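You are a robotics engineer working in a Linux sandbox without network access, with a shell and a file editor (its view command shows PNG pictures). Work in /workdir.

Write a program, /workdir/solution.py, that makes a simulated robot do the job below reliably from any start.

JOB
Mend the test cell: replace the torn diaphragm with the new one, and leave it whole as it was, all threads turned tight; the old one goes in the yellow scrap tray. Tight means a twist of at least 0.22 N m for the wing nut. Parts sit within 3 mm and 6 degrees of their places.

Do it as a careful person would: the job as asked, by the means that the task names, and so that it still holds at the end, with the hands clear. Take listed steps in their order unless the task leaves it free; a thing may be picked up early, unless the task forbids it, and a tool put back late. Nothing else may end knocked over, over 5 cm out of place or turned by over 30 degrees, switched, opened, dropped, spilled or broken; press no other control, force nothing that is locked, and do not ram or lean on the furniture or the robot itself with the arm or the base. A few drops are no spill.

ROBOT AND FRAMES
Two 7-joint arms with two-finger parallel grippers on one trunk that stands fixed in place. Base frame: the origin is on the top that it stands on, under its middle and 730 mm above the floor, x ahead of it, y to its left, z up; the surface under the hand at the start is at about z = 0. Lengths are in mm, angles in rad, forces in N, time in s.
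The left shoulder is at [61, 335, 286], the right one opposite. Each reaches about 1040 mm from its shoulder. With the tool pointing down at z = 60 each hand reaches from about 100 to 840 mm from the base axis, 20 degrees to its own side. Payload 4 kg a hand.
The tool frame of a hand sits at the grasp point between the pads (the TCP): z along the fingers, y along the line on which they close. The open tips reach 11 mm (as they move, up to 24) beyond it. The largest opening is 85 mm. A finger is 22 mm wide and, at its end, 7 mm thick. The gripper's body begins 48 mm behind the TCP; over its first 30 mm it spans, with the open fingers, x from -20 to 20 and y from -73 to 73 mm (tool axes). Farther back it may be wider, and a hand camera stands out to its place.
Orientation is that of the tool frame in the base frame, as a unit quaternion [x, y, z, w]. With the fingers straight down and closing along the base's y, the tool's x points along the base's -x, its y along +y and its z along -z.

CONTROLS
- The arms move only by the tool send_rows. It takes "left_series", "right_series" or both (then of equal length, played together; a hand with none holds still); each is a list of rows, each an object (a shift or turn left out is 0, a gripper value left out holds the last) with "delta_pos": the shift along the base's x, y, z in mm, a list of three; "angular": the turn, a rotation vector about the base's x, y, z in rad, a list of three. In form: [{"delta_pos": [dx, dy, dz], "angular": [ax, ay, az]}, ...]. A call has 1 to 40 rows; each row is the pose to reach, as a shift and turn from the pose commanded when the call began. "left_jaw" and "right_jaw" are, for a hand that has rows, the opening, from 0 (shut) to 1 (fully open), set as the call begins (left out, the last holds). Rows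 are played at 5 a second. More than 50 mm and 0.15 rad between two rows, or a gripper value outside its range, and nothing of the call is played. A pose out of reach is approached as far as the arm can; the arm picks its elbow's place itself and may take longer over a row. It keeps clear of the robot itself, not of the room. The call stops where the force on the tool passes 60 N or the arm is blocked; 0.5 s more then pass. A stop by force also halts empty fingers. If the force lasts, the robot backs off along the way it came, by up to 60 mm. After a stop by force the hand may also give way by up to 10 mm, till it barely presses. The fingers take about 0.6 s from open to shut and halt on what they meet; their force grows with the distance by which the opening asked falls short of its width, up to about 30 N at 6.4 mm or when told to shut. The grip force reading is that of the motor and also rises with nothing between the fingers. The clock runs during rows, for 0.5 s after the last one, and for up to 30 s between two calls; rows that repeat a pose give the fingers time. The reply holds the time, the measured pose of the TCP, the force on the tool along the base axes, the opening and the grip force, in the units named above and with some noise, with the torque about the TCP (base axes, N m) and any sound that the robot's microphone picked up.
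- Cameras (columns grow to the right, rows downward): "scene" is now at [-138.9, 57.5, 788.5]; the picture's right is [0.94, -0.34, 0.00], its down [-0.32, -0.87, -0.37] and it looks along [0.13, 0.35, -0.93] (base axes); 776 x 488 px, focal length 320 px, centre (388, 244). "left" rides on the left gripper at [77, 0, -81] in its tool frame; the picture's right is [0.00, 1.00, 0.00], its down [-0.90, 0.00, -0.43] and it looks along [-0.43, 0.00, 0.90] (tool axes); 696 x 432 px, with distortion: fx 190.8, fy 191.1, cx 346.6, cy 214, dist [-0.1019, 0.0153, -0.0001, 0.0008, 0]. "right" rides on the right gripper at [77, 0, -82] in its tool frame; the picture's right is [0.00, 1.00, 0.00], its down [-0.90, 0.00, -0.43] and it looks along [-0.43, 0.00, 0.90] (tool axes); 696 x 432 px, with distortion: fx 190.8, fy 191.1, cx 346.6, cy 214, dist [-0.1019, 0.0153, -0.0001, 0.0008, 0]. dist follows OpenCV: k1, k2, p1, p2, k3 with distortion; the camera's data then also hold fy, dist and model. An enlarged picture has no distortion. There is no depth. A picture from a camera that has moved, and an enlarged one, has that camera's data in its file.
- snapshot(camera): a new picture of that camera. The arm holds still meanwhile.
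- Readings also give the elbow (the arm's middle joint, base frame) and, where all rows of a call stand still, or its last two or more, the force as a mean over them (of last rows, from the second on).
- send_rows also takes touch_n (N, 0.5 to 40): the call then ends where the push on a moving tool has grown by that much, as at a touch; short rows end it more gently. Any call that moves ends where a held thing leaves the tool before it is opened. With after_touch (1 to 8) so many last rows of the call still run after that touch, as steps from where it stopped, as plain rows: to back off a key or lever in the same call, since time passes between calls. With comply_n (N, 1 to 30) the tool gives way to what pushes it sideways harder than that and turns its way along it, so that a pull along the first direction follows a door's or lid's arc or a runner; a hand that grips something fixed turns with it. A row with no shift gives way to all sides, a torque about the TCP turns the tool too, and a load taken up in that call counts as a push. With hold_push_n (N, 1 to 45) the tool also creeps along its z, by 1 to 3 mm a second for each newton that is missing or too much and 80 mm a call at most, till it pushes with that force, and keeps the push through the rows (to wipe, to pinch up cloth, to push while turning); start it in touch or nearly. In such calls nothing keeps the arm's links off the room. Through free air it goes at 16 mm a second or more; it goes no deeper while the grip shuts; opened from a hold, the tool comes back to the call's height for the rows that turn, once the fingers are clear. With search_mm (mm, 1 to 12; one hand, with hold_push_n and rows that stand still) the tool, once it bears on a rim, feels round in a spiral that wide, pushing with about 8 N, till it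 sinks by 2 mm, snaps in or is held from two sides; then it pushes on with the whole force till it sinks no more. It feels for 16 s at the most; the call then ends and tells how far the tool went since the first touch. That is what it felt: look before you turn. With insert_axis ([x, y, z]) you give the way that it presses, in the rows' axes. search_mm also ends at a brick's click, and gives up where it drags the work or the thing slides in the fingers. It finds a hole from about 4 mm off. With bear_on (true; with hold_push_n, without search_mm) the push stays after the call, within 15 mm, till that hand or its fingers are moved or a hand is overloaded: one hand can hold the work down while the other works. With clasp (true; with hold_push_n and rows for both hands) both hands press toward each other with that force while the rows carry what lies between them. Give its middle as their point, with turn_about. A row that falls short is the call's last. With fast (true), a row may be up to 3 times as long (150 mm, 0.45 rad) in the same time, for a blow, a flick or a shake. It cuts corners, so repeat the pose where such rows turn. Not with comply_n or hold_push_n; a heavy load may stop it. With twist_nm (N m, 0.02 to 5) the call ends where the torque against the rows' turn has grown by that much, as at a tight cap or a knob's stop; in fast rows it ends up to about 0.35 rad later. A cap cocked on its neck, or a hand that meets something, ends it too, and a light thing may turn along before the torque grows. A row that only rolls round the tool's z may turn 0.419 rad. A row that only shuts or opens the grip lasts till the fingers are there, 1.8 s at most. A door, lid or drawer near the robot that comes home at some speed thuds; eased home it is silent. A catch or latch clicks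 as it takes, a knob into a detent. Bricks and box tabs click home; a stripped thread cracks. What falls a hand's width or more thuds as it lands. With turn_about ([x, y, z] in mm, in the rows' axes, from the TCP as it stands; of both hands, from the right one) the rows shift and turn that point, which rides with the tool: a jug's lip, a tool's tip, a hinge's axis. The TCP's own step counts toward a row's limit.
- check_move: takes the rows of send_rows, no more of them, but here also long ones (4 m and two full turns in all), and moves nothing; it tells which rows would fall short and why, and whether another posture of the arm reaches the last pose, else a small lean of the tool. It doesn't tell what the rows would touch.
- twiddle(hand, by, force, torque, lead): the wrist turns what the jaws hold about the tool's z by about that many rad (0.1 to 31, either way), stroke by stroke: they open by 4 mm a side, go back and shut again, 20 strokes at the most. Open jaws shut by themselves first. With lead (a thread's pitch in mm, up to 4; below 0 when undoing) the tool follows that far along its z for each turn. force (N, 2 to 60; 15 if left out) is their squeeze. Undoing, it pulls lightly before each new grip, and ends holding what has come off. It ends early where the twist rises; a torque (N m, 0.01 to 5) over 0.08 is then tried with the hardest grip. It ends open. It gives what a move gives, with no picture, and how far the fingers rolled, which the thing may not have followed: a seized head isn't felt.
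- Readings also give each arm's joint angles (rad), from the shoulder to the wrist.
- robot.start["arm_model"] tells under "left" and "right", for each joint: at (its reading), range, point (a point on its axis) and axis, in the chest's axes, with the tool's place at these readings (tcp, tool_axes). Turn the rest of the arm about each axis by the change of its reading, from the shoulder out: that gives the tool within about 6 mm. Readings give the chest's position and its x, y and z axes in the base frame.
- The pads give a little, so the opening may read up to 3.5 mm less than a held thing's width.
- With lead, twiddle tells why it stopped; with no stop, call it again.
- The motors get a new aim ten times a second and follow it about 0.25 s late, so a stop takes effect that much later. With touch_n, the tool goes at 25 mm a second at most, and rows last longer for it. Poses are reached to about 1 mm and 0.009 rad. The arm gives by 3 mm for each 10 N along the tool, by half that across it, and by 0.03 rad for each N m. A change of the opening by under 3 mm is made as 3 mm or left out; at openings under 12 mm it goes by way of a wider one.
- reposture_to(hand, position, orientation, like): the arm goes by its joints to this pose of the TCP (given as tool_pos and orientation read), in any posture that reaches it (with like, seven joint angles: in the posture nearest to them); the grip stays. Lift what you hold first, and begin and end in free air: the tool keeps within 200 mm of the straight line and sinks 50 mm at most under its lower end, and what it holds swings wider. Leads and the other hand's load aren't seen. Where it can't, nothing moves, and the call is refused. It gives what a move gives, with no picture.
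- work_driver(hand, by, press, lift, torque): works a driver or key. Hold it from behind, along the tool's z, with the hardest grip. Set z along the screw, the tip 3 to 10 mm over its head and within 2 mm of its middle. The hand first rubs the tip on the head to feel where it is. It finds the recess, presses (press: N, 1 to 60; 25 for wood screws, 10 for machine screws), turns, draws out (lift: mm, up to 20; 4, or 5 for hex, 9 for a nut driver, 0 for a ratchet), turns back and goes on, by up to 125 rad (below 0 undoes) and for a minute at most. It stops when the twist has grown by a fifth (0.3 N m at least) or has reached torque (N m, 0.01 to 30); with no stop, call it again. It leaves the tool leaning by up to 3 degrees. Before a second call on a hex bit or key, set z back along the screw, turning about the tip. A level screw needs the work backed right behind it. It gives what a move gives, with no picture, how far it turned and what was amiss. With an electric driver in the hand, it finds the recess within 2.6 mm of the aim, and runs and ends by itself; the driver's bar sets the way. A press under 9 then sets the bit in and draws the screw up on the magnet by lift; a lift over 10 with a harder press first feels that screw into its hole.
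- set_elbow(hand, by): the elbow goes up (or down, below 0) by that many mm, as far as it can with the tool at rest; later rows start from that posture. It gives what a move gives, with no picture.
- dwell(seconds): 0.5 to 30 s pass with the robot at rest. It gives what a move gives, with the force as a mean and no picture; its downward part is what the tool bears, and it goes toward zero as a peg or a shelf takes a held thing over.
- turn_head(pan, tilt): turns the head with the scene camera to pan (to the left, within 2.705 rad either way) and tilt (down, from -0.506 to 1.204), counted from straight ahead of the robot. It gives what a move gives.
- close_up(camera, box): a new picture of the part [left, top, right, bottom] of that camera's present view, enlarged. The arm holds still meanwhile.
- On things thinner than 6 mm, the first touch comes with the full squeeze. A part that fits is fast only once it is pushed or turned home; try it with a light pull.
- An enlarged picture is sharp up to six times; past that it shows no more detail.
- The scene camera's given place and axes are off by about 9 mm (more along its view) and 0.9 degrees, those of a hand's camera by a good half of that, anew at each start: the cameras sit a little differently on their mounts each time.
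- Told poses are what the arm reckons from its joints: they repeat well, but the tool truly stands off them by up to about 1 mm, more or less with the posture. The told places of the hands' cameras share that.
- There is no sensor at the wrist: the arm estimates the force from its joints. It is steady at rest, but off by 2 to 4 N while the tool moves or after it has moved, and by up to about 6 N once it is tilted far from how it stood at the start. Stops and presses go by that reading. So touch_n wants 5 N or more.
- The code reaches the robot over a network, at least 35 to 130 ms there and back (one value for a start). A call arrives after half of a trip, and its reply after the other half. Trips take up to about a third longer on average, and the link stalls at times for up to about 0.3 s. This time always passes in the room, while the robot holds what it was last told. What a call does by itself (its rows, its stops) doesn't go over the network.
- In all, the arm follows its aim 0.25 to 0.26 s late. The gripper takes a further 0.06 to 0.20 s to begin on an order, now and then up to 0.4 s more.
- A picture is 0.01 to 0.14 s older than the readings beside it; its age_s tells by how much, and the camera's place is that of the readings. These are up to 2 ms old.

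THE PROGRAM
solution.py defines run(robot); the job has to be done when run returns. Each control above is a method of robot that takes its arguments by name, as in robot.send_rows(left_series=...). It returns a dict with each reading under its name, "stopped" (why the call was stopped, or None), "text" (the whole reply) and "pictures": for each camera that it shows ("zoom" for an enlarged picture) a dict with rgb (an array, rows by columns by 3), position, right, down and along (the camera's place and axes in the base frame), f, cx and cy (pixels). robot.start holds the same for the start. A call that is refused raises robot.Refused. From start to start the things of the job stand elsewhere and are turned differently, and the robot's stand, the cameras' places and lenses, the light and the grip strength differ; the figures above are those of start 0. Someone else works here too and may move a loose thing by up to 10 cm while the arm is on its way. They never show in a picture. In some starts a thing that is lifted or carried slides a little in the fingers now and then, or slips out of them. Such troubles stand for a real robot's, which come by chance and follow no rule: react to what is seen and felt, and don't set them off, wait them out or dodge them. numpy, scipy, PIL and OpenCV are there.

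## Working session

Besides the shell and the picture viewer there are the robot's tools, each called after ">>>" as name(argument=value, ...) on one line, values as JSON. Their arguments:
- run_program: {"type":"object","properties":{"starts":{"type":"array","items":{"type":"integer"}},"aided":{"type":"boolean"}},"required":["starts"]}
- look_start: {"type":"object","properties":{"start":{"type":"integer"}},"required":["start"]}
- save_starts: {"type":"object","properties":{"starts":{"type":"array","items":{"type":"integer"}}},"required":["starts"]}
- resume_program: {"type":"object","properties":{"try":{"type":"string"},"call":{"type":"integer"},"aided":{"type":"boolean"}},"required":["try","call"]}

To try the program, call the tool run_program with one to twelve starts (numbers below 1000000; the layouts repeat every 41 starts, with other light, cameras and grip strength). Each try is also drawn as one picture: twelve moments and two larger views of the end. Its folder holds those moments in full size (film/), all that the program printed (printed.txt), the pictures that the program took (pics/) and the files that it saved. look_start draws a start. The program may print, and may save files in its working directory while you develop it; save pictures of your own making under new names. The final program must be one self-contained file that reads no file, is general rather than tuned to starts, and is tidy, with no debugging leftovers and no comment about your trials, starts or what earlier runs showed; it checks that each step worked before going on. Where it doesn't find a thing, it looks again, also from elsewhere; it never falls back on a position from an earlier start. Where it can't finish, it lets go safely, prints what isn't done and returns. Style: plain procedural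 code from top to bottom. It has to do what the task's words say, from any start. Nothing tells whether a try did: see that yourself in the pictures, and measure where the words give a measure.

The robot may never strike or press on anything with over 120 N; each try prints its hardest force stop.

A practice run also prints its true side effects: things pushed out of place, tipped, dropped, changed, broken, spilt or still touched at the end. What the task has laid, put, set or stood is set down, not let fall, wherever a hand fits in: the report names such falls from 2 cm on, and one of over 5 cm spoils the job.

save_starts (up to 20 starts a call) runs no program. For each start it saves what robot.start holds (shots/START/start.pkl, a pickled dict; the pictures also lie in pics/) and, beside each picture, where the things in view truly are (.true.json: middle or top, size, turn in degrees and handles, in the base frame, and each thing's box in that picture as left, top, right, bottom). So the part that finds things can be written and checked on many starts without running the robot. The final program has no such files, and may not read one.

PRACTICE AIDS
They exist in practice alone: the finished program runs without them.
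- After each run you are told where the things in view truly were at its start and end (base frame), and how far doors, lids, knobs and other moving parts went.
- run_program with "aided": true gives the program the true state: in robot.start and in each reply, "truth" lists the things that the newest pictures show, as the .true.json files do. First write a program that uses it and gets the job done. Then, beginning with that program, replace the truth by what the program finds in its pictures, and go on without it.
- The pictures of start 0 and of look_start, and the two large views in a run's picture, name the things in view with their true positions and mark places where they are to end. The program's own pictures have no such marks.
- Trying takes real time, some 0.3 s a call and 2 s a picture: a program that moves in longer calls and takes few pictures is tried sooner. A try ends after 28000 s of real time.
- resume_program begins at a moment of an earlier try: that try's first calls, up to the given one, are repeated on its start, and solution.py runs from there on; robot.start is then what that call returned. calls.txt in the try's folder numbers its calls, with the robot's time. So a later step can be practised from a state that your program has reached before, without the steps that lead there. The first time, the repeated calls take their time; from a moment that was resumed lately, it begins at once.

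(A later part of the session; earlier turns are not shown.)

```bash
cd /workdir; cat src/f_arm.py src/g_survey.py
```

```text
# ----------------------------------------------------------------- the arm
# A stance is five numbers: the TCP's place, the azimuth of the camera's side of the hand,
# and how far the fingers lean toward that side.

STILL = [{"delta_pos": [0.0, 0.0, 0.0]}]
SIDES = {"right": 1, "left": -1}
WRIST = 310.0


class Trouble(Exception):
    """A step that can't be finished."""


def order(job, control, **arguments):
    reply = getattr(job["robot"], control)(**arguments)
    job["readings"].update(reply)
    return reply


def reading(job, name):
    return job["readings"][job["hand"] + "_" + name]


def tool_pose(job):
    return pose_of(reading(job, "tool_pos"), Rotation.from_quat(reading(job, "orientation")).as_rotvec())


def tool_at(stance):
    return standing(stance[:3], stance[3]) @ pose_of(turn=(0, -stance[4], 0)) @ np.diag([1.0, -1, -1, 1])


def arm_bearing(job, place):
    return bearing(place[:3] - job["bases"][job["hand"]])


def stance_now(job):
    """The present stance, with the azimuth counted the way the wrist is wound."""
    tool = tool_pose(job)
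    wound = arm_bearing(job, tool[:3, 3]) + SIDES[job["hand"]] * reading(job, "joint angles")[6]
    azimuth = wound + wrap(bearing(tool[:3, 1]) + TURN / 4 - wound)
    return np.r_[tool[:3, 3], azimuth, math.asin(tool[:3, 2] @ heading(azimuth))]


def at_height(stance, height):
    return np.r_[stance[:2], height, stance[3:]]


def between(stances, step, turn):
    """The stances after the first on a way through all of them, at most a step and a turn apart."""
    way = []
    for start, goal in zip(stances, stances[1:]):
        change = goal - start
        count = max(1, math.ceil(np.linalg.norm(change[:3]) / step), math.ceil(math.hypot(*change[3:]) / turn))
        way += [start + change * (i + 1) / count for i in range(count)]
    return way


def rows_through(job, stances):
    now, rows, last = tool_pose(job), [], np.zeros(3)
    for stance in stances:
        tool = tool_at(stance)
        turn = Rotation.from_matrix(tool[:3, :3] @ now[:3, :3].T).as_rotvec()
        last = min((turn, turn - TURN * unit(turn)), key=lambda vector: np.linalg.norm(vector - last))
        rows.append({"delta_pos": (tool[:3, 3] - now[:3, 3]).tolist(), "angular": last.tolist()})
    return rows


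def straight_rows(shift, roll=0.0, step=45.0):
    count = max(1, math.ceil(np.linalg.norm(shift) / step), math.ceil(abs(roll) / 0.41))
    return [{"delta_pos": (shift * share).tolist(), "angular": [0.0, 0.0, roll * share]}
            for share in np.arange(1, count + 1) / count]


def send(job, rows, opening=None, **options):
    """Plays rows on the working hand; tells whether the call was stopped."""
    options[job["hand"] + "_series"] = rows
    if opening is not None:
        options[job["hand"] + "_jaw"] = opening / 85
    return bool(order(job, "send_rows", **options)["stopped"])


def reachable(job, stances):
    rows = rows_through(job, between([stance_now(job)] + stances, 300, 0.7))
    reply = job["robot"].check_move(**{job["hand"] + "_series": rows})
    return not any("fall short" in key for key in reply)


def arrived(job, goal, slack=3.0):
    miss = stance_now(job) - goal
    return np.linalg.norm(miss[:3]) < slack and math.hypot(*miss[3:]) < 0.02 + slack / 100


def keep_elbow_up(job):
    height = reading(job, "elbow")[2]
    if height < 460 or (height < 600 and abs(reading(job, "joint angles")[2]) > 0.7):
        try:
            order(job, "set_elbow", hand=job["hand"], by=120)
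        except job["robot"].Refused:
            pass


def glide(job, goal, opening=None, step=45.0, **options):
    """Moves in a straight line to a stance; tells whether the hand got there."""
    for _ in range(6):
        way = between([stance_now(job), goal], step, 0.135)
        if send(job, rows_through(job, way[:16]), opening, **options) or len(way) <= 16:
            break
        keep_elbow_up(job)
    return arrived(job, goal)


def settle(job, goal):
    for _ in range(3):
        if not arrived(job, goal, 0.25):
            glide(job, goal)


def rise(job, height):
    now = stance_now(job)
    return now[2] > height - 3 or glide(job, at_height(now, height))


def travel(job, goal, opening=None):
    """Goes up, across and down to a stance in free air; tells whether the hand got there."""
    if not rise(job, goal[2]):
        return False
    glide(job, at_height(goal, max(goal[2], stance_now(job)[2] if apart(goal, stance_now(job)) > 150 else 0)), opening)
    keep_elbow_up(job)
    return arrived(job, goal) or (apart(goal, stance_now(job)) < 25 and glide(job, goal))


def press_down(job, height, force):
    """Sinks slowly to a height of the TCP; tells whether it touched something before."""
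    depth = min(58.0, max(1.0, stance_now(job)[2] - height))
    return send(job, straight_rows(-depth * UP, step=1.5), touch_n=force)


def take_view(job, middle=None, half=0.0):
    """A picture of the hand camera: its whole view, or enlarged round a point."""
    if middle is None:
        picture = order(job, "snapshot", camera=job["hand"])["pictures"][job["hand"]]
        job["lens"] = dict(view_of(picture), pose=inverse(tool_pose(job)) @ view_of(picture)["told"])
    else:
        lens = dict(job["lens"], pose=tool_pose(job) @ job["lens"]["pose"] @ job["mount"])
        size = np.array(lens["rgb"].shape[1::-1], float)
        reach = min(200.0, max(36.0, half * pixels_per_mm(lens, middle)))
        pixel = np.clip(project(lens, middle), reach, size - reach)
        box = np.r_[pixel - reach, pixel + reach].tolist()
        picture = order(job, "close_up", camera=job["hand"], box=box)["pictures"]["zoom"]
    return dict(view_of(picture, job["mount"]), fingers=[(fingers(reading(job, "opening")), tool_pose(job))])


# -------------------------------------------------------------- the survey

HIGH = 350.0
GOOD_FIT = 0.25


def stand_aside(job, hand, place):
    """Lifts the hand that isn't needed and swings it away from a place."""
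    job["hand"] = hand
    rise(job, HIGH + 50)
    base, start = job["bases"][hand], stance_now(job)
    first, radius = arm_bearing(job, start), apart(start, base)
    swing = arm_bearing(job, place) - SIDES[hand] * 120 * DEG - first
    if swing * SIDES[hand] < 0:
        way = [np.r_[base + (radius + (500 - radius) * share) * heading(first + swing * share) + start[2] * UP,
                     start[3] + swing * share, 0] for share in np.linspace(0, 1, int(abs(swing) / 0.07) + 2)[1:]]
        send(job, rows_through(job, way[:40]))


def easy_azimuth(job, place):
    return arm_bearing(job, place) - SIDES[job["hand"]] * 35 * DEG


def cell_seen_from_above(job, guess):
    """Takes the better placed hand high over a guess; gives the cell's pose if it is there."""
    place = guess[:3, 3]
    idle, hand = sorted(SIDES, key=lambda name: -abs(apart(place, job["bases"][name]) - 480))
    job["hand"] = hand
    rise(job, HIGH)
    stand_aside(job, idle, place)
    job["hand"] = hand
    yaw = easy_azimuth(job, place) + wrap(yaw_of(guess) - easy_azimuth(job, place), TURN / 2)
    stance = np.r_[place[:2], HIGH, yaw, 0]
    if not (reachable(job, [stance]) and travel(job, stance, 85)):
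        return None
    take_view(job)
    view = take_view(job, place + 40 * UP, 170)
    poses = [standing(place, yaw + turn) for turn in np.arange(-15, 16, 2.5) * DEG]
    pose = search(view, CLOSED_CELL, poses, [], grid(54, 3), 3, gap=6)[0]
    pose, quality = refine(view, CLOSED_CELL, pose, [], [4, 4, 8, 0.01, 0.01, 0.05], reaches=(3, 2, 1.5, 1, 1), gap=3)
    return standing(pose[:3, 3] * (1, 1, 0), yaw_of(pose)) if quality > GOOD_FIT else None


def find_cell(job):
    pictures = job["robot"].start["pictures"]
    pan, tilt = job["readings"]["head pan, tilt"]
    for look in (None, (pan + 0.5, tilt), (pan - 0.5, tilt), (0.0, 0.9), (-pan, tilt)):
        if look:
            order(job, "turn_head", pan=float(np.clip(look[0], -2.7, 2.7)), tilt=min(look[1], 1.2))
            pictures = order(job, "snapshot", camera="scene")["pictures"]
        for score, guess in cell_candidates(view_of(pictures["scene"]), 3):
            pose = cell_seen_from_above(job, guess) if score > 0.45 else None
            if pose is not None:
                return pose
    raise Trouble("the test cell was not found")


def measure_cell(job, guess):
    """Views the closed cell from several sides; gives its pose and wide views of the bench round it."""
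    place = guess[:3, 3]
    yaw = easy_azimuth(job, place) + wrap(yaw_of(guess) - easy_azimuth(job, place))
    wide, close, guesses = [], [], []
    for along, height, roll in ((0, 240, 60), (60, 240, 0), (-60, 240, 0), (-20, 150, 0), (0, 150, -70),
                                (0, 150, -135), (0, 240, -135)):
        stance = np.r_[place + along * heading(yaw) + height * UP, yaw + SIDES[job["hand"]] * roll * DEG, 0]
        if reachable(job, [stance]) and travel(job, stance):
            wide.append(take_view(job))
            close.append(take_view(job, place + 40 * UP, 115))
            guesses.append(search(close[-1], CLOSED_CELL, [guess], [], grid(21, 1.5), 1.5, gap=5)[0])
    if len(close) < 3:
        raise Trouble("the hand can't view the cell from enough sides")
    pose, job["mount"], residual = calibrate(close, CLOSED_CELL, guesses)
    if residual > 0.9:
        raise Trouble("the cell doesn't look as it should")
    for view in wide:
        view["pose"] = view["told"] @ job["mount"]
    return pose, wide


def spot_by_colour(job, name, views):
    """The pose of the tray or of a loose diaphragm, from the view that shows it best."""
    look = (24, is_yellow, (130, 110)) if name == "tray" else (3, is_red, (55, 55))
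    found = [patch for view in views for patch in patches(view, job["places"], *look)]
    taken = [thing["pose"][:3, 3] for other, thing in job["things"].items()
             if other != name and thing["solids"] is DIAPHRAGM and name != "tray"]
    found = [patch for patch in found if all(apart(patch[1][:3, 3], place) > 40 for place in taken)]
    return min(found, key=lambda patch: patch[0])[1] if found else None


def lookouts(job):
    """Goes to one high stance round the cell after the other and yields the view from each."""
    place = job["things"]["cell"]["pose"][:3, 3]
    for shift in [0 * UP] + [150 * heading(angle) for angle in np.arange(6) * TURN / 6]:
        stance = np.r_[place + shift + HIGH * UP, easy_azimuth(job, place + shift), 0]
        if reachable(job, [at_height(stance_now(job), HIGH), stance]) and travel(job, stance):
            yield take_view(job)


def map_ground(job, views):
    """Notes where the bench is bare, and how high whatever stands elsewhere may be."""
    places, cell = job["places"], job["things"]["cell"]["pose"]
    columns = [(base, 50) for base in job["bases"].values()] + [(np.zeros(3), 62)]
    bare = sum(bare_bench(view, places, cell, columns) for view in views) > 0
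    known = sum(footprint(places, thing["solids"][0], thing["pose"]) for thing in job["things"].values())
    unknown = (~bare & (cv2.dilate(known, disc(14)) == 0)).astype(np.uint8)
    unknown = cv2.morphologyEx(unknown, cv2.MORPH_OPEN, disc(4))
    depth = cv2.distanceTransform(unknown, cv2.DIST_L2, 5) * MAP_STEP
    job["ground"] = unknown * np.minimum(12 + 2.5 * depth, 280).astype(np.float32)
    for foot, radius in columns:
        job["ground"][np.linalg.norm(places - foot, axis=2) < radius] = 160


def seat_of(job, name):
    return job["things"]["cell"]["pose"] @ standing((NUTS.get(name, 0), 0, PARTS[name]["seat"]))


def survey(job):
    """Finds the cell, the tray, the new diaphragm and the bare bench."""
    cell, views = measure_cell(job, find_cell(job))
    job["places"] = (cell[:3, 3] + grid(420, MAP_STEP)).reshape(421, 421, 3)
    things = job["things"]
    things["cell"] = {"solids": [PLATE, BODY] + BOLTS + STUDS, "pose": cell}
    for name in list(NUTS) + STACK + ["torn diaphragm"]:
        things[name] = {"solids": PARTS[name]["solids"], "pose": seat_of(job, name)}
    for name, solids in (("tray", TRAY), ("new diaphragm", DIAPHRAGM)):
        poses = itertools.chain([spot_by_colour(job, name, views)],
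                                (spot_by_colour(job, name, [view]) for view in lookouts(job)))
        things[name] = {"solids": solids, "pose": next((pose for pose in poses if pose is not None), None)}
        if things[name]["pose"] is None:
            raise Trouble(f"the {name} was not found")
    map_ground(job, views)
```

```bash
cd /workdir; cat src/h_plan.py src/i_handle.py
```

```text
# ---------------------------------------------------------------- planning

LEANS = np.array([0, 8, -8, 15, -15, 22, -22, 30, -30]) * DEG
PAD = 18.0


def top_of(thing):
    return max(apply(thing["pose"], solid["corners"])[:, 2].max() for solid in thing["solids"])


def hover(job, name, stance):
    """The stance raised so that the part, if it is held, passes over everything else."""
    tallest = max(top_of(thing) for other, thing in job["things"].items() if other != name)
    hang = PARTS[name]["grip"] + 30 * abs(stance[4])
    return at_height(stance, max(tallest + 13 + hang, stance[2] + 35))


def on_cell(job, place):
    x, y, _ = apply(inverse(job["things"]["cell"]["pose"]), place[:3])
    return bool(abs(x) < 84 and abs(y) < 37)


def skyline(job, name):
    """Maps of how high things stand, a part itself left out: one without what belongs to the cell, one with it."""
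    maps = [job["ground"].copy(), job["ground"].copy()]
    for other, thing in job["things"].items():
        for solid in thing["solids"] if other != name else []:
            heights = footprint(job["places"], solid, thing["pose"]) * top_of(dict(thing, solids=[solid]))
            for each in maps[on_cell(job, thing["pose"][:3, 3]):]:
                np.maximum(each, heights, out=each, casting="unsafe")
    return [cv2.dilate(each, disc(4)) for each in maps]


def passable(job, maps, points, stances):
    """Whether points of the tool frame stay over the maps' heights, and the wrist in reach, on a way."""
    for stance in between(stances, 25, 0.25)[::-1]:
        tool = tool_at(stance)
        if not 205 < apart(apply(tool, -WRIST * UP), job["bases"][job["hand"]]) < 745:
            return False
        placed = apply(tool, points)
        heights = pick_up(maps[not on_cell(job, stance)], on_map(job["places"], placed)[None])[0]
        if (placed[:, 2] + 1 < heights).any():
            return False
    return True


def azimuths(job, place, first, step):
    """The azimuths whole steps from a first one that suit the wrist at a place, the easiest first."""
    easy = easy_azimuth(job, place)
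    turns = wrap(first + step * np.arange(round(TURN / step)) - easy)
    return [easy + turn for turn in sorted(turns, key=abs) if abs(turn) < 135 * DEG]


def grip_stance(job, name, azimuth, lean):
    """The stance that takes a part where it stands."""
    height = PARTS[name]["grip"] - PAD + 9 * abs(math.sin(lean))
    pads = apply(job["things"][name]["pose"], height * UP)
    return np.r_[pads - PAD * (math.sin(lean) * heading(azimuth) - math.cos(lean) * UP), azimuth, lean]


def placing_stance(held, place, azimuth):
    """The stance that stands a part upright at a place; held is its pose in the tool frame."""
    stance = np.r_[0, 0, 0, azimuth, math.atan2(held[0, 2], -held[2, 2])]
    stance[:3] = place - (tool_at(stance) @ held)[:3, 3]
    return stance


def plan_placing(job, name, maps, held, start, goals):
    """The first of the goals that a held part can be brought to from a stance, and the azimuth to do it with."""
    part = PARTS[name]
    points = np.r_[hand_points(part["opening"]), apply(held, part_points(part["solids"]))]
    skew = yaw_of(tool_at(placing_stance(held, UP, 0)) @ held)
    checks = 0
    for goal in goals:
        place = goal["pose"][:3, 3]
        first, step = (yaw_of(goal["pose"]) - skew, part["period"]) if name == "cover" else (yaw_of(goal["pose"]), 15 * DEG)
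        for azimuth in goal.get("azimuths") or azimuths(job, place, first, step):
            end = placing_stance(held, place, azimuth)
            way = [hover(job, name, start), hover(job, name, end), end]
            if passable(job, maps, points, way):
                if reachable(job, way):
                    return goal, azimuth
                checks += 1
                if checks > 24:
                    return None
    return None


def plan_taking(job, name, goals):
    """The azimuth and lean of a grip with which a part can be taken and brought to one of the goals."""
    pose, maps, points = job["things"][name]["pose"], skyline(job, name), hand_points(PARTS[name]["opening"])
    first, step = (yaw_of(pose), TURN / 2) if name in NUTS else (yaw_of(job["things"]["cell"]["pose"]), 15 * DEG)
    for lean in LEANS:
        dead_ends = 0
        for azimuth in azimuths(job, pose[:3, 3], first, step):
            stance = grip_stance(job, name, azimuth, lean)
            above = hover(job, name, stance)
            way = [at_height(stance_now(job), max(above[2], stance_now(job)[2])), above, stance]
            if dead_ends < (6 if name == "cover" else 1) and passable(job, maps, points, way) and reachable(job, way):
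                if plan_placing(job, name, maps, inverse(tool_at(stance)) @ pose, stance, goals):
                    return azimuth, lean
                dead_ends += 1
    return None


def parking(job, name):
    """Goals on the bare bench for a part, the near and roomy ones first."""
    places, things = job["places"], job["things"]
    taken = (job["ground"] > 0).astype(np.uint8)
    for other, thing in things.items():
        if other != name and (other == "cell" or not on_cell(job, thing["pose"][:3, 3])):
            berth = {"cell": 2, "tray": 2, "new diaphragm": 18}.get(other, 10)
            taken |= cv2.dilate(sum(footprint(places, solid, thing["pose"]) for solid in thing["solids"]).clip(0, 1), disc(berth))
    if name in NUTS and on_cell(job, things["cover"]["pose"][:3, 3]):
        for goal in parking(job, "cover")[:3]:
            taken |= cv2.dilate(footprint(places, COVER[0], goal["pose"]), disc(10))
    room = cv2.distanceTransform(1 - taken, cv2.DIST_L2, 5) * MAP_STEP
    cell = things["cell"]["pose"]
    spots = apply(cell, grid(280, 10))
    reach = np.linalg.norm(spots - job["bases"][job["hand"]], axis=1)
    elbow_room = cv2.distanceTransform((job["ground"] < 120).astype(np.uint8), cv2.DIST_L2, 5) * MAP_STEP
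    squeeze = np.maximum(110 - pick_up(elbow_room, on_map(places, spots)[None])[0], 0)
    effort = np.linalg.norm(spots - cell[:3, 3], axis=1) + 3 * (squeeze + np.maximum(np.abs(reach - 480) - 215, 0))
    points, found = part_points(PARTS[name]["solids"]), []
    for yaw in yaw_of(cell) + (np.arange(-90, 90, 15) * DEG if name == "cover" else np.zeros(1)):
        spare = pick_up(room, on_map(places, spots[:, None] + apply(standing((0, 0, 0), yaw), points))).min(1)
        cost = effort - 4 * np.minimum(spare, 26) + 20 * abs(yaw - yaw_of(cell))
        found += [(cost[i], spots[i], yaw) for i in np.flatnonzero(spare > 8)]
    return [{"pose": standing(spot, yaw), "entry": 0, "slack": 12}
            for _, spot, yaw in sorted(found, key=lambda entry: entry[0])[:150]]


def seat(job, name):
    return [{"pose": seat_of(job, name), "entry": PARTS[name]["entry"], "slack": 2.5}]


def in_tray(job, name):
    spots = sorted(grid(14, 14), key=np.linalg.norm)
    return [{"pose": job["things"]["tray"]["pose"] @ standing(spot + TRAY_FLOOR * UP), "entry": 24, "slack": 12}
            for spot in spots]


# ------------------------------------------------------- finding and moving

def middle_of(job, name):
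    thing = job["things"][name]
    corners = np.concatenate([solid["corners"] for solid in thing["solids"]])
    return apply(thing["pose"], corners[:, 2].max() / 2 * UP), np.linalg.norm(corners[:, :2], axis=1).max()


def neighbours(job, name):
    """The things that may hide some of a part, as (solids, pose)."""
    place = job["things"][name]["pose"][:3, 3]
    return [(thing["solids"], thing["pose"]) for other, thing in job["things"].items()
            if other != name and apart(thing["pose"][:3, 3], place) < 190]


def turned_poses(name, pose, step):
    period = PARTS[name]["period"]
    return [pose @ standing((0, 0, 0), yaw) for yaw in (np.arange(-period / 2, period / 2, step) if period else [0.0])]


def locate(job, name, reach=9.0):
    """Measures a part close to where it is thought to stand; tells whether it is there."""
    thing, others = job["things"][name], neighbours(job, name)
    middle, radius = middle_of(job, name)
    view = take_view(job, middle, radius + reach + 12)
    poses = turned_poses(name, thing["pose"], {"cover": 3, "spring": 30}.get(name, 10) * DEG)
    if name == "cover":
        poses = poses[len(poses) // 2 - 3:len(poses) // 2 + 4]
    spread = [2, 2, 0, 0, 0, 0.1 * bool(PARTS[name]["period"])]
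    fits = [refine(view, thing["solids"], pose, others, spread)
            for pose in search(view, thing["solids"], poses, others, grid(reach, 0.75), 0.75, count=3, gap=1.5)]
    pose, quality = max(fits, key=lambda fit: fit[1], default=(None, 0))
    if quality > GOOD_FIT:
        thing["pose"] = pose
    return quality > GOOD_FIT


def whereabouts(job, name):
    """Yields poses that a part which isn't where it was thought to be may have."""
    thing = job["things"][name]
    last = thing["pose"]
    yield last
    for view in lookouts(job):
        if thing["solids"] is DIAPHRAGM:
            poses = [spot_by_colour(job, name, [view])]
        else:
            view = take_view(job, last[:3, 3] * (1, 1, 0), 170)
            poses = search(view, thing["solids"], turned_poses(name, standing(last[:3, 3] * (1, 1, 0)), 10 * DEG), [],
                           grid(150, 2), 2, count=4)
        others = [other["pose"][:3, 3] for key, other in job["things"].items() if key != name]
        yield from (pose for pose in poses if pose is not None and all(apart(pose[:3, 3], at) > 25 for at in others))


def holds(job, name):
    return -4.5 < reading(job, "opening") - PARTS[name]["width"] < 2.5


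def over_cell(job, name):
    """Brings the hand back over the middle of the cell."""
    place = job["things"]["cell"]["pose"][:3, 3]
    travel(job, hover(job, name, np.r_[place, easy_azimuth(job, place), stance_now(job)[4]]))


def come_over(job, name, goals_of):
    """Brings the open hand over a part that it has seen there; gives the stance that takes it."""
    thing = job["things"][name]
    for pose in itertools.islice(whereabouts(job, name), 16):
        thing["pose"] = pose
        for _ in range(3):
            grip = plan_taking(job, name, goals_of(job, name))
            if grip is None and not on_cell(job, stance_now(job)):
                over_cell(job, name)
                grip = plan_taking(job, name, goals_of(job, name))
            if grip is None:
                break
            planned = grip_stance(job, name, *grip)
            if not (travel(job, hover(job, name, planned), PARTS[name]["opening"]) and locate(job, name)):
                break
            turn = wrap(yaw_of(thing["pose"]) - grip[0], TURN / 2) if name in NUTS else 0.0
            stance = grip_stance(job, name, grip[0] + turn, grip[1])
            if apart(stance, planned) < 4 and abs(turn) < 0.2:
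                return stance
    raise Trouble(f"the {name} was not found within reach")


def reach_down(job, stance):
    """Lowers the open hand from above onto a grip; tells whether nothing was in the way."""
    ready = at_height(stance, stance[2] + 22)
    glide(job, ready)
    settle(job, ready)
    return glide(job, stance, step=5, touch_n=12) or glide(job, stance, step=2, touch_n=12)


def note_grip(job, name):
    job["held"] = (name, inverse(tool_pose(job)) @ job["things"][name]["pose"])


def still_held(job, name):
    """Keeps track of the carried part; tells whether it is still in the fingers."""
    thing = job["things"][name]
    thing["pose"] = tool_pose(job) @ job["held"][1]
    if not holds(job, name):
        print(f"The {name} has slipped out of the fingers.")
        thing["pose"] = standing(thing["pose"][:3, 3] * (1, 1, 0), yaw_of(thing["pose"]))
        job["held"] = None
    return job["held"] is not None


def pick(job, name, goals_of):
    """Takes a part and lifts it clear; tells whether it came."""
    stance = come_over(job, name, goals_of)
    if reach_down(job, stance):
        settle(job, stance)
        send(job, STILL * 3, 0)
        if holds(job, name):
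            note_grip(job, name)
            rise(job, hover(job, name, stance)[2])
            return still_held(job, name)
    send(job, STILL * 2, PARTS[name]["opening"])
    rise(job, hover(job, name, stance)[2])
    return False


def look_in_hand(job, name):
    """Measures how the held part sits in the fingers."""
    part, tool, held = PARTS[name], tool_pose(job), job["held"][1]
    middle, radius = middle_of(job, name)
    view = take_view(job, middle, radius + 14)
    squashed = tool @ np.diag([1, min(1.0, reading(job, "opening") / part["width"]), 1, 1])
    pads = tool @ pose_of(PAD * UP)
    expected = squashed @ pose_of((0, -held[1, 3], 0)) @ held
    spin = 0.03 * bool(part["period"])
    pose, quality = refine(view, part["solids"], expected, [], [1, 0.3, 0.1, 0, 0.004, spin], frame=pads)
    tilted = [nudged(expected, np.r_[0, 0, 0, 0, tilt, 0], pads) for tilt in np.arange(-20, 21, 4) * DEG]
    for start in search(view, part["solids"], tilted, [], grid(12, 1, tool[:3, 0], tool[:3, 2]), 1, count=2, gap=1.5):
        other, better = refine(view, part["solids"], start, [], [2, 0.3, 2, 0, 0.06, spin], frame=pads)
        if better > max(quality + 0.06, GOOD_FIT):
            pose, quality = other, better
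    if quality > GOOD_FIT:
        job["held"] = (name, inverse(squashed) @ pose)
    return quality > GOOD_FIT


def lower_onto(job, name, goal, azimuth):
    """Feels the held part down onto a goal; tells whether it got all the way."""
    stance = placing_stance(job["held"][1], goal["pose"][:3, 3], azimuth)
    rings = ((0, 1), (0.8, 6), (1.7, 8)) if goal["entry"] else ((0, 1),)
    for shift in [radius * heading(azimuth + i * TURN / count) for radius, count in rings for i in range(count)]:
        ready = stance + np.r_[shift + (goal["entry"] + 4) * UP, 0, 0]
        rise(job, ready[2])
        if not glide(job, ready, step=30) or not still_held(job, name):
            return False
        settle(job, ready)
        for force in (6, 10):
            press_down(job, stance[2] - 5, force)
            if not still_held(job, name):
                return False
            if stance_now(job)[2] < stance[2] + 1.6:
                return True
    return False


def bring(job, name, goals_of):
    """Carries the held part to one of its goals and down onto it, still gripped; gives that goal."""
    goals = goals_of(job, name)
    for _ in range(4):
        plan = plan_placing(job, name, skyline(job, name), job["held"][1], stance_now(job), goals)
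        if plan is None:
            return None
        goal, azimuth = plan
        above = hover(job, name, placing_stance(job["held"][1], goal["pose"][:3, 3], azimuth))
        there = travel(job, above)
        if not still_held(job, name):
            return None
        if there:
            look_in_hand(job, name)
            if name == "cover":
                upright = tool_at(placing_stance(job["held"][1], UP, azimuth)) @ job["held"][1]
                azimuth += wrap(yaw_of(goal["pose"]) - yaw_of(upright), TURN / 2)
            if lower_onto(job, name, goal, azimuth):
                return goal
            rise(job, above[2])
            if job["held"] is None:
                return None
        if len(goals) > 1:
            goals = [other for other in goals if apart(other["pose"][:3, 3], goal["pose"][:3, 3]) > 12]
    return None


def release(job, name, goal):
    """Lets a part go on its goal and draws the hand up; tells whether the part is then seen there."""
    thing, stance = job["things"][name], stance_now(job)
    send(job, STILL * 3, PARTS[name]["opening"])
    job["held"] = None
    thing["pose"] = standing((*thing["pose"][:2, 3], goal["pose"][2, 3]), yaw_of(thing["pose"]))
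    rise(job, hover(job, name, stance)[2])
    return locate(job, name) and apart(thing["pose"][:3, 3], goal["pose"][:3, 3]) < goal["slack"]


def park_held(job):
    """Sets whatever is held down on the bench."""
    name = job["held"][0]
    goal = bring(job, name, parking)
    if goal:
        release(job, name, goal)


def carry(job, name, goals_of):
    """Moves a part onto one of its goals."""
    for _ in range(5):
        if job["held"] or pick(job, name, goals_of):
            goal = bring(job, name, goals_of)
            if goal and release(job, name, goal):
                return
            if job["held"]:
                park_held(job)
    raise Trouble(f"the {name} could not be set in place")
```

```bash
cd /workdir; cat src/j_nuts.py src/k_job.py; cat dev/debug.py; cat dev/build.sh dev/lg.sh
```

```text
# ----------------------------------------------------------- the wing nuts

STUD_TIP = 68.0
ROLL_OPENING = 46


def stroke_start(job, name):
    """The lower end of half a turn of azimuths that the hand can roll through over a nut's stud."""
    if name not in job["strokes"]:
        place = apply(seat_of(job, name), PARTS[name]["grip"] * UP)
        maps, points = skyline(job, name), hand_points(ROLL_OPENING)
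        for turn in np.array([-20, -40, 0, -60, -80, -100, 20, 40]) * DEG * SIDES[job["hand"]]:
            low = arm_bearing(job, place) + turn - TURN / 4
            ends = [np.r_[place, azimuth, 0] for azimuth in (low - 0.25, low + TURN / 2 + 0.25)]
            way = [hover(job, name, ends[0]), ends[0], ends[1], ends[0]]
            if passable(job, maps, points, way) and reachable(job, way):
                job["strokes"][name] = low
                break
        else:
            raise Trouble(f"the hand can't turn the {name}")
    return job["strokes"][name]


def wings_azimuth(job, name):
    low = stroke_start(job, name)
    return low + (yaw_of(job["things"][name]["pose"]) - low) % (TURN / 2)


def reach_nut(job, name):
    """Brings the open jaws round the wings of a nut on its stud."""
    over = hover(job, name, grip_stance(job, name, stroke_start(job, name) + TURN / 4, 0))
    for turn in (0, -0.8, 0.8, 0):
        if travel(job, over + (0, 0, 0, turn, 0), PARTS[name]["opening"]) and locate(job, name, 3):
            stance = grip_stance(job, name, wings_azimuth(job, name), 0)
            stance[:2] = seat_of(job, name)[:2, 3]
            if travel(job, at_height(stance, over[2])) and reach_down(job, stance):
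                return
    raise Trouble(f"the {name} was not found on its stud")


def turn_nut(job, name, angle, sink=0.0, **options):
    """Shuts the jaws on the wings and rolls them along the thread; tells whether the roll was stopped."""
    thing, before = job["things"][name], stance_now(job)[3]
    rows = straight_rows((PITCH * angle / TURN - sink) * UP, angle)
    if reading(job, "opening") > 20:
        rows = STILL * 3 + rows
    stopped = send(job, rows + (rows[-1:] if abs(angle) < 0.2 else []), 0, **options)
    turned = stance_now(job)[3] - before
    thing["pose"] = standing(thing["pose"][:3, 3] + PITCH * turned / TURN * UP, before + turned)
    if not 4 < reading(job, "opening") < 24:
        raise Trouble(f"the jaws missed the wings of the {name}")
    return stopped or abs(turned - angle) > 0.1


def roll_back(job, name, azimuth):
    """Opens the jaws and rolls them to the next grip on the wings."""
    goal = np.r_[seat_of(job, name)[:2, 3], grip_stance(job, name, 0, 0)[2], azimuth, 0]
    for wait in (2, 0):
        change = goal - stance_now(job)
        if wait or not arrived(job, goal, 1.5):
            send(job, STILL * wait + straight_rows(change[:3], change[3]), ROLL_OPENING)
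    if reading(job, "elbow")[2] < 440:
        keep_elbow_up(job)
    if not (arrived(job, goal) or glide(job, goal)):
        raise Trouble(f"the hand can't roll over the {name}")


def comes_off(job):
    """Pulls lightly on the gripped nut; tells whether it follows, and else takes the pull back."""
    before = stance_now(job)[2]
    send(job, straight_rows(4 * UP, step=2) + straight_rows(4 * UP))
    if stance_now(job)[2] > before + 2.6:
        return True
    send(job, straight_rows(-4 * UP))
    return False


def unscrew(job, name):
    """Turns a nut off its stud and lifts it."""
    reach_nut(job, name)
    low, thing = stroke_start(job, name), job["things"][name]
    for _ in range(24):
        turn_nut(job, name, max(low + TURN / 2 - stance_now(job)[3], 0.05))
        if thing["pose"][2, 3] > STUD_TIP - 1.5 and comes_off(job):
            now = stance_now(job)
            thing["pose"] = standing(now[:3] - PARTS[name]["grip"] * UP, now[3])
            note_grip(job, name)
            rise(job, hover(job, name, now)[2])
            still_held(job, name)
            return
        roll_back(job, name, stance_now(job)[3] - TURN / 2)
    raise Trouble(f"the {name} doesn't come off")


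def on_stud(job, name):
    pose = shifted(seat_of(job, name), (STUD_TIP - PARTS[name]["seat"]) * UP)
    return [{"pose": pose, "entry": 1, "slack": 2.5, "azimuths": [stroke_start(job, name) + TURN / 2]}]


def start_thread(job, name):
    """Sets a nut on its stud and turns it till a pull shows that the thread has taken."""
    thing, low = job["things"][name], stroke_start(job, name)
    for _ in range(5):
        if not ((job["held"] or pick(job, name, on_stud)) and bring(job, name, on_stud)):
            continue
        thing["pose"] = on_stud(job, name)[0]["pose"]
        for stroke in range(4):
            if stroke:
                press_down(job, stance_now(job)[2] - 7, 6)
                thing["pose"] = on_stud(job, name)[0]["pose"]
                roll_back(job, name, stance_now(job)[3] + TURN / 2)
            turn_nut(job, name, low - stance_now(job)[3], sink=1.5, twist_nm=0.5)
            if not comes_off(job):
                job["held"] = None
                return
        thing["pose"] = standing(stance_now(job)[:3] - PARTS[name]["grip"] * UP, stance_now(job)[3])
        note_grip(job, name)
    raise Trouble(f"the {name} doesn't take the thread")


def feels_tight(job, name):
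    """Turns the gripped nut on in small steps; tells whether the twist then stands far over the one asked for."""
    for _ in range(10):
        if reading(job, "ft_torque")[2] > 0.7 or (reading(job, "ft_torque")[2] > 0.5 and reading(job, "opening") > 8.6):
            return True
        turn_nut(job, name, -0.035)
    return False


def run_down(job, name, height=None):
    """Turns a started nut down to a height of its foot, or else till it is tight."""
    thing, low = job["things"][name], stroke_start(job, name)
    for _ in range(24):
        if height and thing["pose"][2, 3] < height:
            return
        if stance_now(job)[3] < low + 0.15:
            roll_back(job, name, stance_now(job)[3] + TURN / 2)
        if turn_nut(job, name, low - stance_now(job)[3], twist_nm=0.45) or reading(job, "opening") > 8.6:
            if feels_tight(job, name):
                job["tight"][name] = thing["pose"][2, 3]
                thing["pose"] = standing(seat_of(job, name)[:3, 3], yaw_of(thing["pose"]))
                return
    raise Trouble(f"the {name} doesn't come tight")


def leave_nut(job, name):
    send(job, STILL * 3, PARTS[name]["opening"])
    rise(job, hover(job, name, stance_now(job))[2])


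# ----------------------------------------------------------------- the job

def check_tray(job):
    """Looks once more where the tray stands."""
    for view in itertools.chain([take_view(job)], lookouts(job)):
        pose = spot_by_colour(job, "tray", [view])
        if pose is not None:
            job["things"]["tray"]["pose"] = pose
            return
    raise Trouble("the tray was not found")


def open_cell(job):
    for name in NUTS:
        unscrew(job, name)
        carry(job, name, parking)
    for name in STACK:
        carry(job, name, parking)


def scrap_torn(job):
    carry(job, "torn diaphragm", in_tray)


def fit_new(job):
    carry(job, "new diaphragm", seat)


def close_cell(job):
    for name in reversed(STACK):
        carry(job, name, seat)


def tighten_nuts(job):
    """Runs the first nut nearly home, then tightens the second, the first and the second again."""
    first, second = NUTS
    for name, height in ((first, PARTS[first]["seat"] + 1.6), (second, None)):
        start_thread(job, name)
        run_down(job, name, height)
        leave_nut(job, name)
    for name in (first, second):
        reach_nut(job, name)
        run_down(job, name)
        leave_nut(job, name)
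        if not locate(job, name, 3):
            raise Trouble(f"the {name} doesn't sit on the cover")


def clear_away(job):
    """Sets down what is still held, lets go and lifts the hand away."""
    if job["held"]:
        park_held(job)
    if job["held"]:
        while stance_now(job)[2] > 25 and not press_down(job, 20, 8):
            pass
    send(job, STILL * 3, max(reading(job, "opening"), min(85, reading(job, "opening") + 20)))
    rise(job, 220)


def run(robot):
    start = robot.start
    job = {"robot": robot, "readings": dict(start), "hand": "right", "mount": np.eye(4), "things": {},
           "held": None, "strokes": {}, "tight": {},
           "bases": {hand: np.array([*start["arm_model"][hand]["point"][0][:2], 0.0]) for hand in SIDES}}
    steps = [("find the things", survey), ("open the cell", open_cell),
             ("put the torn diaphragm in the tray", scrap_torn), ("fit the new diaphragm", fit_new),
             ("put the cell together", close_cell), ("tighten the wing nuts", tighten_nuts)]
    try:
        while steps:
            steps[0][1](job)
            steps.pop(0)
        print("The test cell is mended and the torn diaphragm lies in the tray.")
    except (Trouble, robot.Refused) as trouble:
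        print(f"Stopped: {trouble}. Not done: {'; '.join(what for what, _ in steps)}.")
    try:
        clear_away(job)
    except (Trouble, robot.Refused) as trouble:
        print(f"The hand could not be cleared away: {trouble}.")


# ======================= development wrapper =======================
import builtins, pickle, traceback, time as _time
np.set_printoptions(precision=2, suppress=True, linewidth=200)
_L = open("log.txt", "w"); _S = {"n": 0, "depth": 0, "job": None, "checks": 0, "view": None, "q": []}
def log(*a):
    builtins.print(" " * _S["depth"], *a, file=_L); _L.flush()
def print(*a):
    builtins.print(*a); log("PRINT", *a)
_TN = {"first wing nut": "wing nut", "second wing nut": "wing nut", "cover": "cell cover", "tray": "scrap tray"}
class _Robot:
    def __init__(s, r): s.r = r; s.start = r.start; s.Refused = r.Refused
    def __getattr__(s, name):
        def f(**k):
            _S["n"] += 1
            try: r = getattr(s.r, name)(**k)
            except s.r.Refused as x:
                log("#%d REFUSED" % _S["n"], name, x); raise
            h = _S["job"]["hand"] if _S["job"] else "right"
            if name == "check_move":
                _S["checks"] += 1
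            elif name in ("send_rows", "set_elbow"):
                extra = [l for l in r["text"].split("\n") if not l.startswith(("left", "right", "chest", "head", "time"))]
                y = Rotation.from_quat(r[h + "_orientation"]).as_matrix()
                log("  #%d %s t%.0f" % (_S["n"], name[:4] + str(len(k.get(h + "_series", []))), r["time"]), np.array(r[h + "_tool_pos"]), "az%.1f" % ((bearing(y[:, 1]) / DEG + 270) % 360 - 180),
                    "F", r[h + "_wrist_force"], "Tz", r[h + "_ft_torque"][2], "o", r[h + "_opening"], "e%.0f j3 %.2f j7 %.2f" % (r[h + "_elbow"][2], r[h + "_joint angles"][2], r[h + "_joint angles"][6]),
                    {a: b for a, b in k.items() if a in ("touch_n", "twist_nm")} or "", " ".join(extra)[:150])
            if "truth" in r and r.get("pictures"): _S["truth"] = r["truth"]
            return r
        return f
def _truth(job, name, pose):
    out = []
    for t in _S.get("truth") or []:
        if t["name"] == _TN.get(name, name):
            sol = job["things"][name]["solids"]
            c = apply(pose, max(s["corners"][:, 2].max() for s in sol) / 2 * UP)
            d = c - np.array(t["centre"])
            out.append((float(np.linalg.norm(d)), "err %s yaw %.1f true %s tilt %s/%.1f" % (d, yaw_of(pose) / DEG, t.get("yaw"), t.get("tilt"), tilt_of(pose) / DEG)))
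    return min(out)[1] if out else ""
def _state(job):
    return {k: v for k, v in job.items() if k not in ("robot", "readings", "lens", "places", "ground")} | {"readings": {k: v for k, v in job["readings"].items() if k != "pictures"}}
def _trace(name):
    f = globals()[name]
    def g(job, *a, **k):
        _S["job"] = job
        label = [x for x in a if isinstance(x, str)] + [x.__name__ for x in a if callable(x)]
        if name in ("carry", "unscrew", "start_thread", "reach_nut", "locate", "look_in_hand", "clear_away"):
            pickle.dump(_state(job) | {"truth": _S.get("truth")}, open("s%04d_%s.pkl" % (_S["n"], name), "wb"))
        c0, t0 = _S["checks"], _time.process_time(); _S["q"] = []
        if name not in ("locate", "look_in_hand", "plan_taking", "stroke_start", "comes_off", "spot_by_colour"): log(">", name, label, "#%d" % _S["n"])
        _S["depth"] += 1
        try: r = f(job, *a, **k)
        finally: _S["depth"] -= 1
        more = ""
        if name in ("locate", "look_in_hand"):
            pose = job["things"][a[0]]["pose"] if name == "locate" else tool_pose(job) @ job["held"][1]
            more = "q %s at %s %s" % (_S["q"], pose[:3, 3] if name == "locate" else job["held"][1][:3, 3], _truth(job, a[0], pose))
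        if name == "cell_seen_from_above": more = "q %s" % _S["q"]
        if name == "survey":
            pickle.dump({k: job[k] for k in ("lens", "places", "ground")}, open("maps.pkl", "wb"))
            more = str({n: (job["things"][n]["pose"][:3, 3], round(yaw_of(job["things"][n]["pose"]) / DEG, 1)) for n in ("cell", "tray", "new diaphragm")}) + str(job["mount"][:3, 3])
        if name == "run_down": more = str(job["tight"])
        show = r if isinstance(r, (bool, np.bool_, float, tuple)) and name != "measure_cell" else (r["pose"][:3, 3] if isinstance(r, dict) else r is not None)
        if name != "stroke_start" or _S["checks"] > c0:
            log("<", name, label, "#%d" % _S["n"], show, more, "checks %d cpu %.1f" % (_S["checks"] - c0, _time.process_time() - t0))
        return r
    globals()[name] = g
for _n in ("survey cell_seen_from_above measure_cell carry pick bring release lower_onto locate look_in_hand plan_taking unscrew stroke_start "
           "reach_nut comes_off start_thread run_down feels_tight clear_away park_held").split(): _trace(_n)
_refine = refine
def refine(*a, **k):
    r = _refine(*a, **k); _S["q"].append(round(r[1], 2)); return r
_calibrate = calibrate
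def calibrate(*a):
    r = _calibrate(*a); log("residual", r[2], len(a[0])); return r
_run = run
def run(robot):
    try: _run(_Robot(robot))
    except Exception:
        log(traceback.format_exc()); raise
#!/bin/bash
# build.sh [debug [extra.py]]
cd /workdir
python3 - "$@" <<'PY'
import glob,sys
s="\n\n\n".join(open(f).read().strip("\n") for f in sorted(glob.glob("src/[a-z]_*.py")))+"\n"
if len(sys.argv)>1: s+=open("dev/debug.py").read()
for x in sys.argv[2:]: s+=open(x).read()
open("solution.py","w").write(s)
PY
python3 -c "import ast;ast.parse(open('/workdir/solution.py').read())"; wc -l solution.py
#!/bin/bash
# lg.sh run start from to  : log lines between call numbers
awk -v a=$3 -v b=$4 '{ if (match($0,/#[0-9]+/)) n=substr($0,RSTART+1,RLENGTH-1)+0; if (n>=a && n<=b) print }' runs/$1_start$2/log.txt | sed -E 's/ +/ /g; s/the force on the tool changed by as much as was asked/TOUCH/; s/; the commanded pose is now the measured one//; s/\(right hand\)//; s/stopped in row/STOP/; s/np.float64//g; s/checks 0 //; s/array//g' | cut -c1-${5:-200}
```

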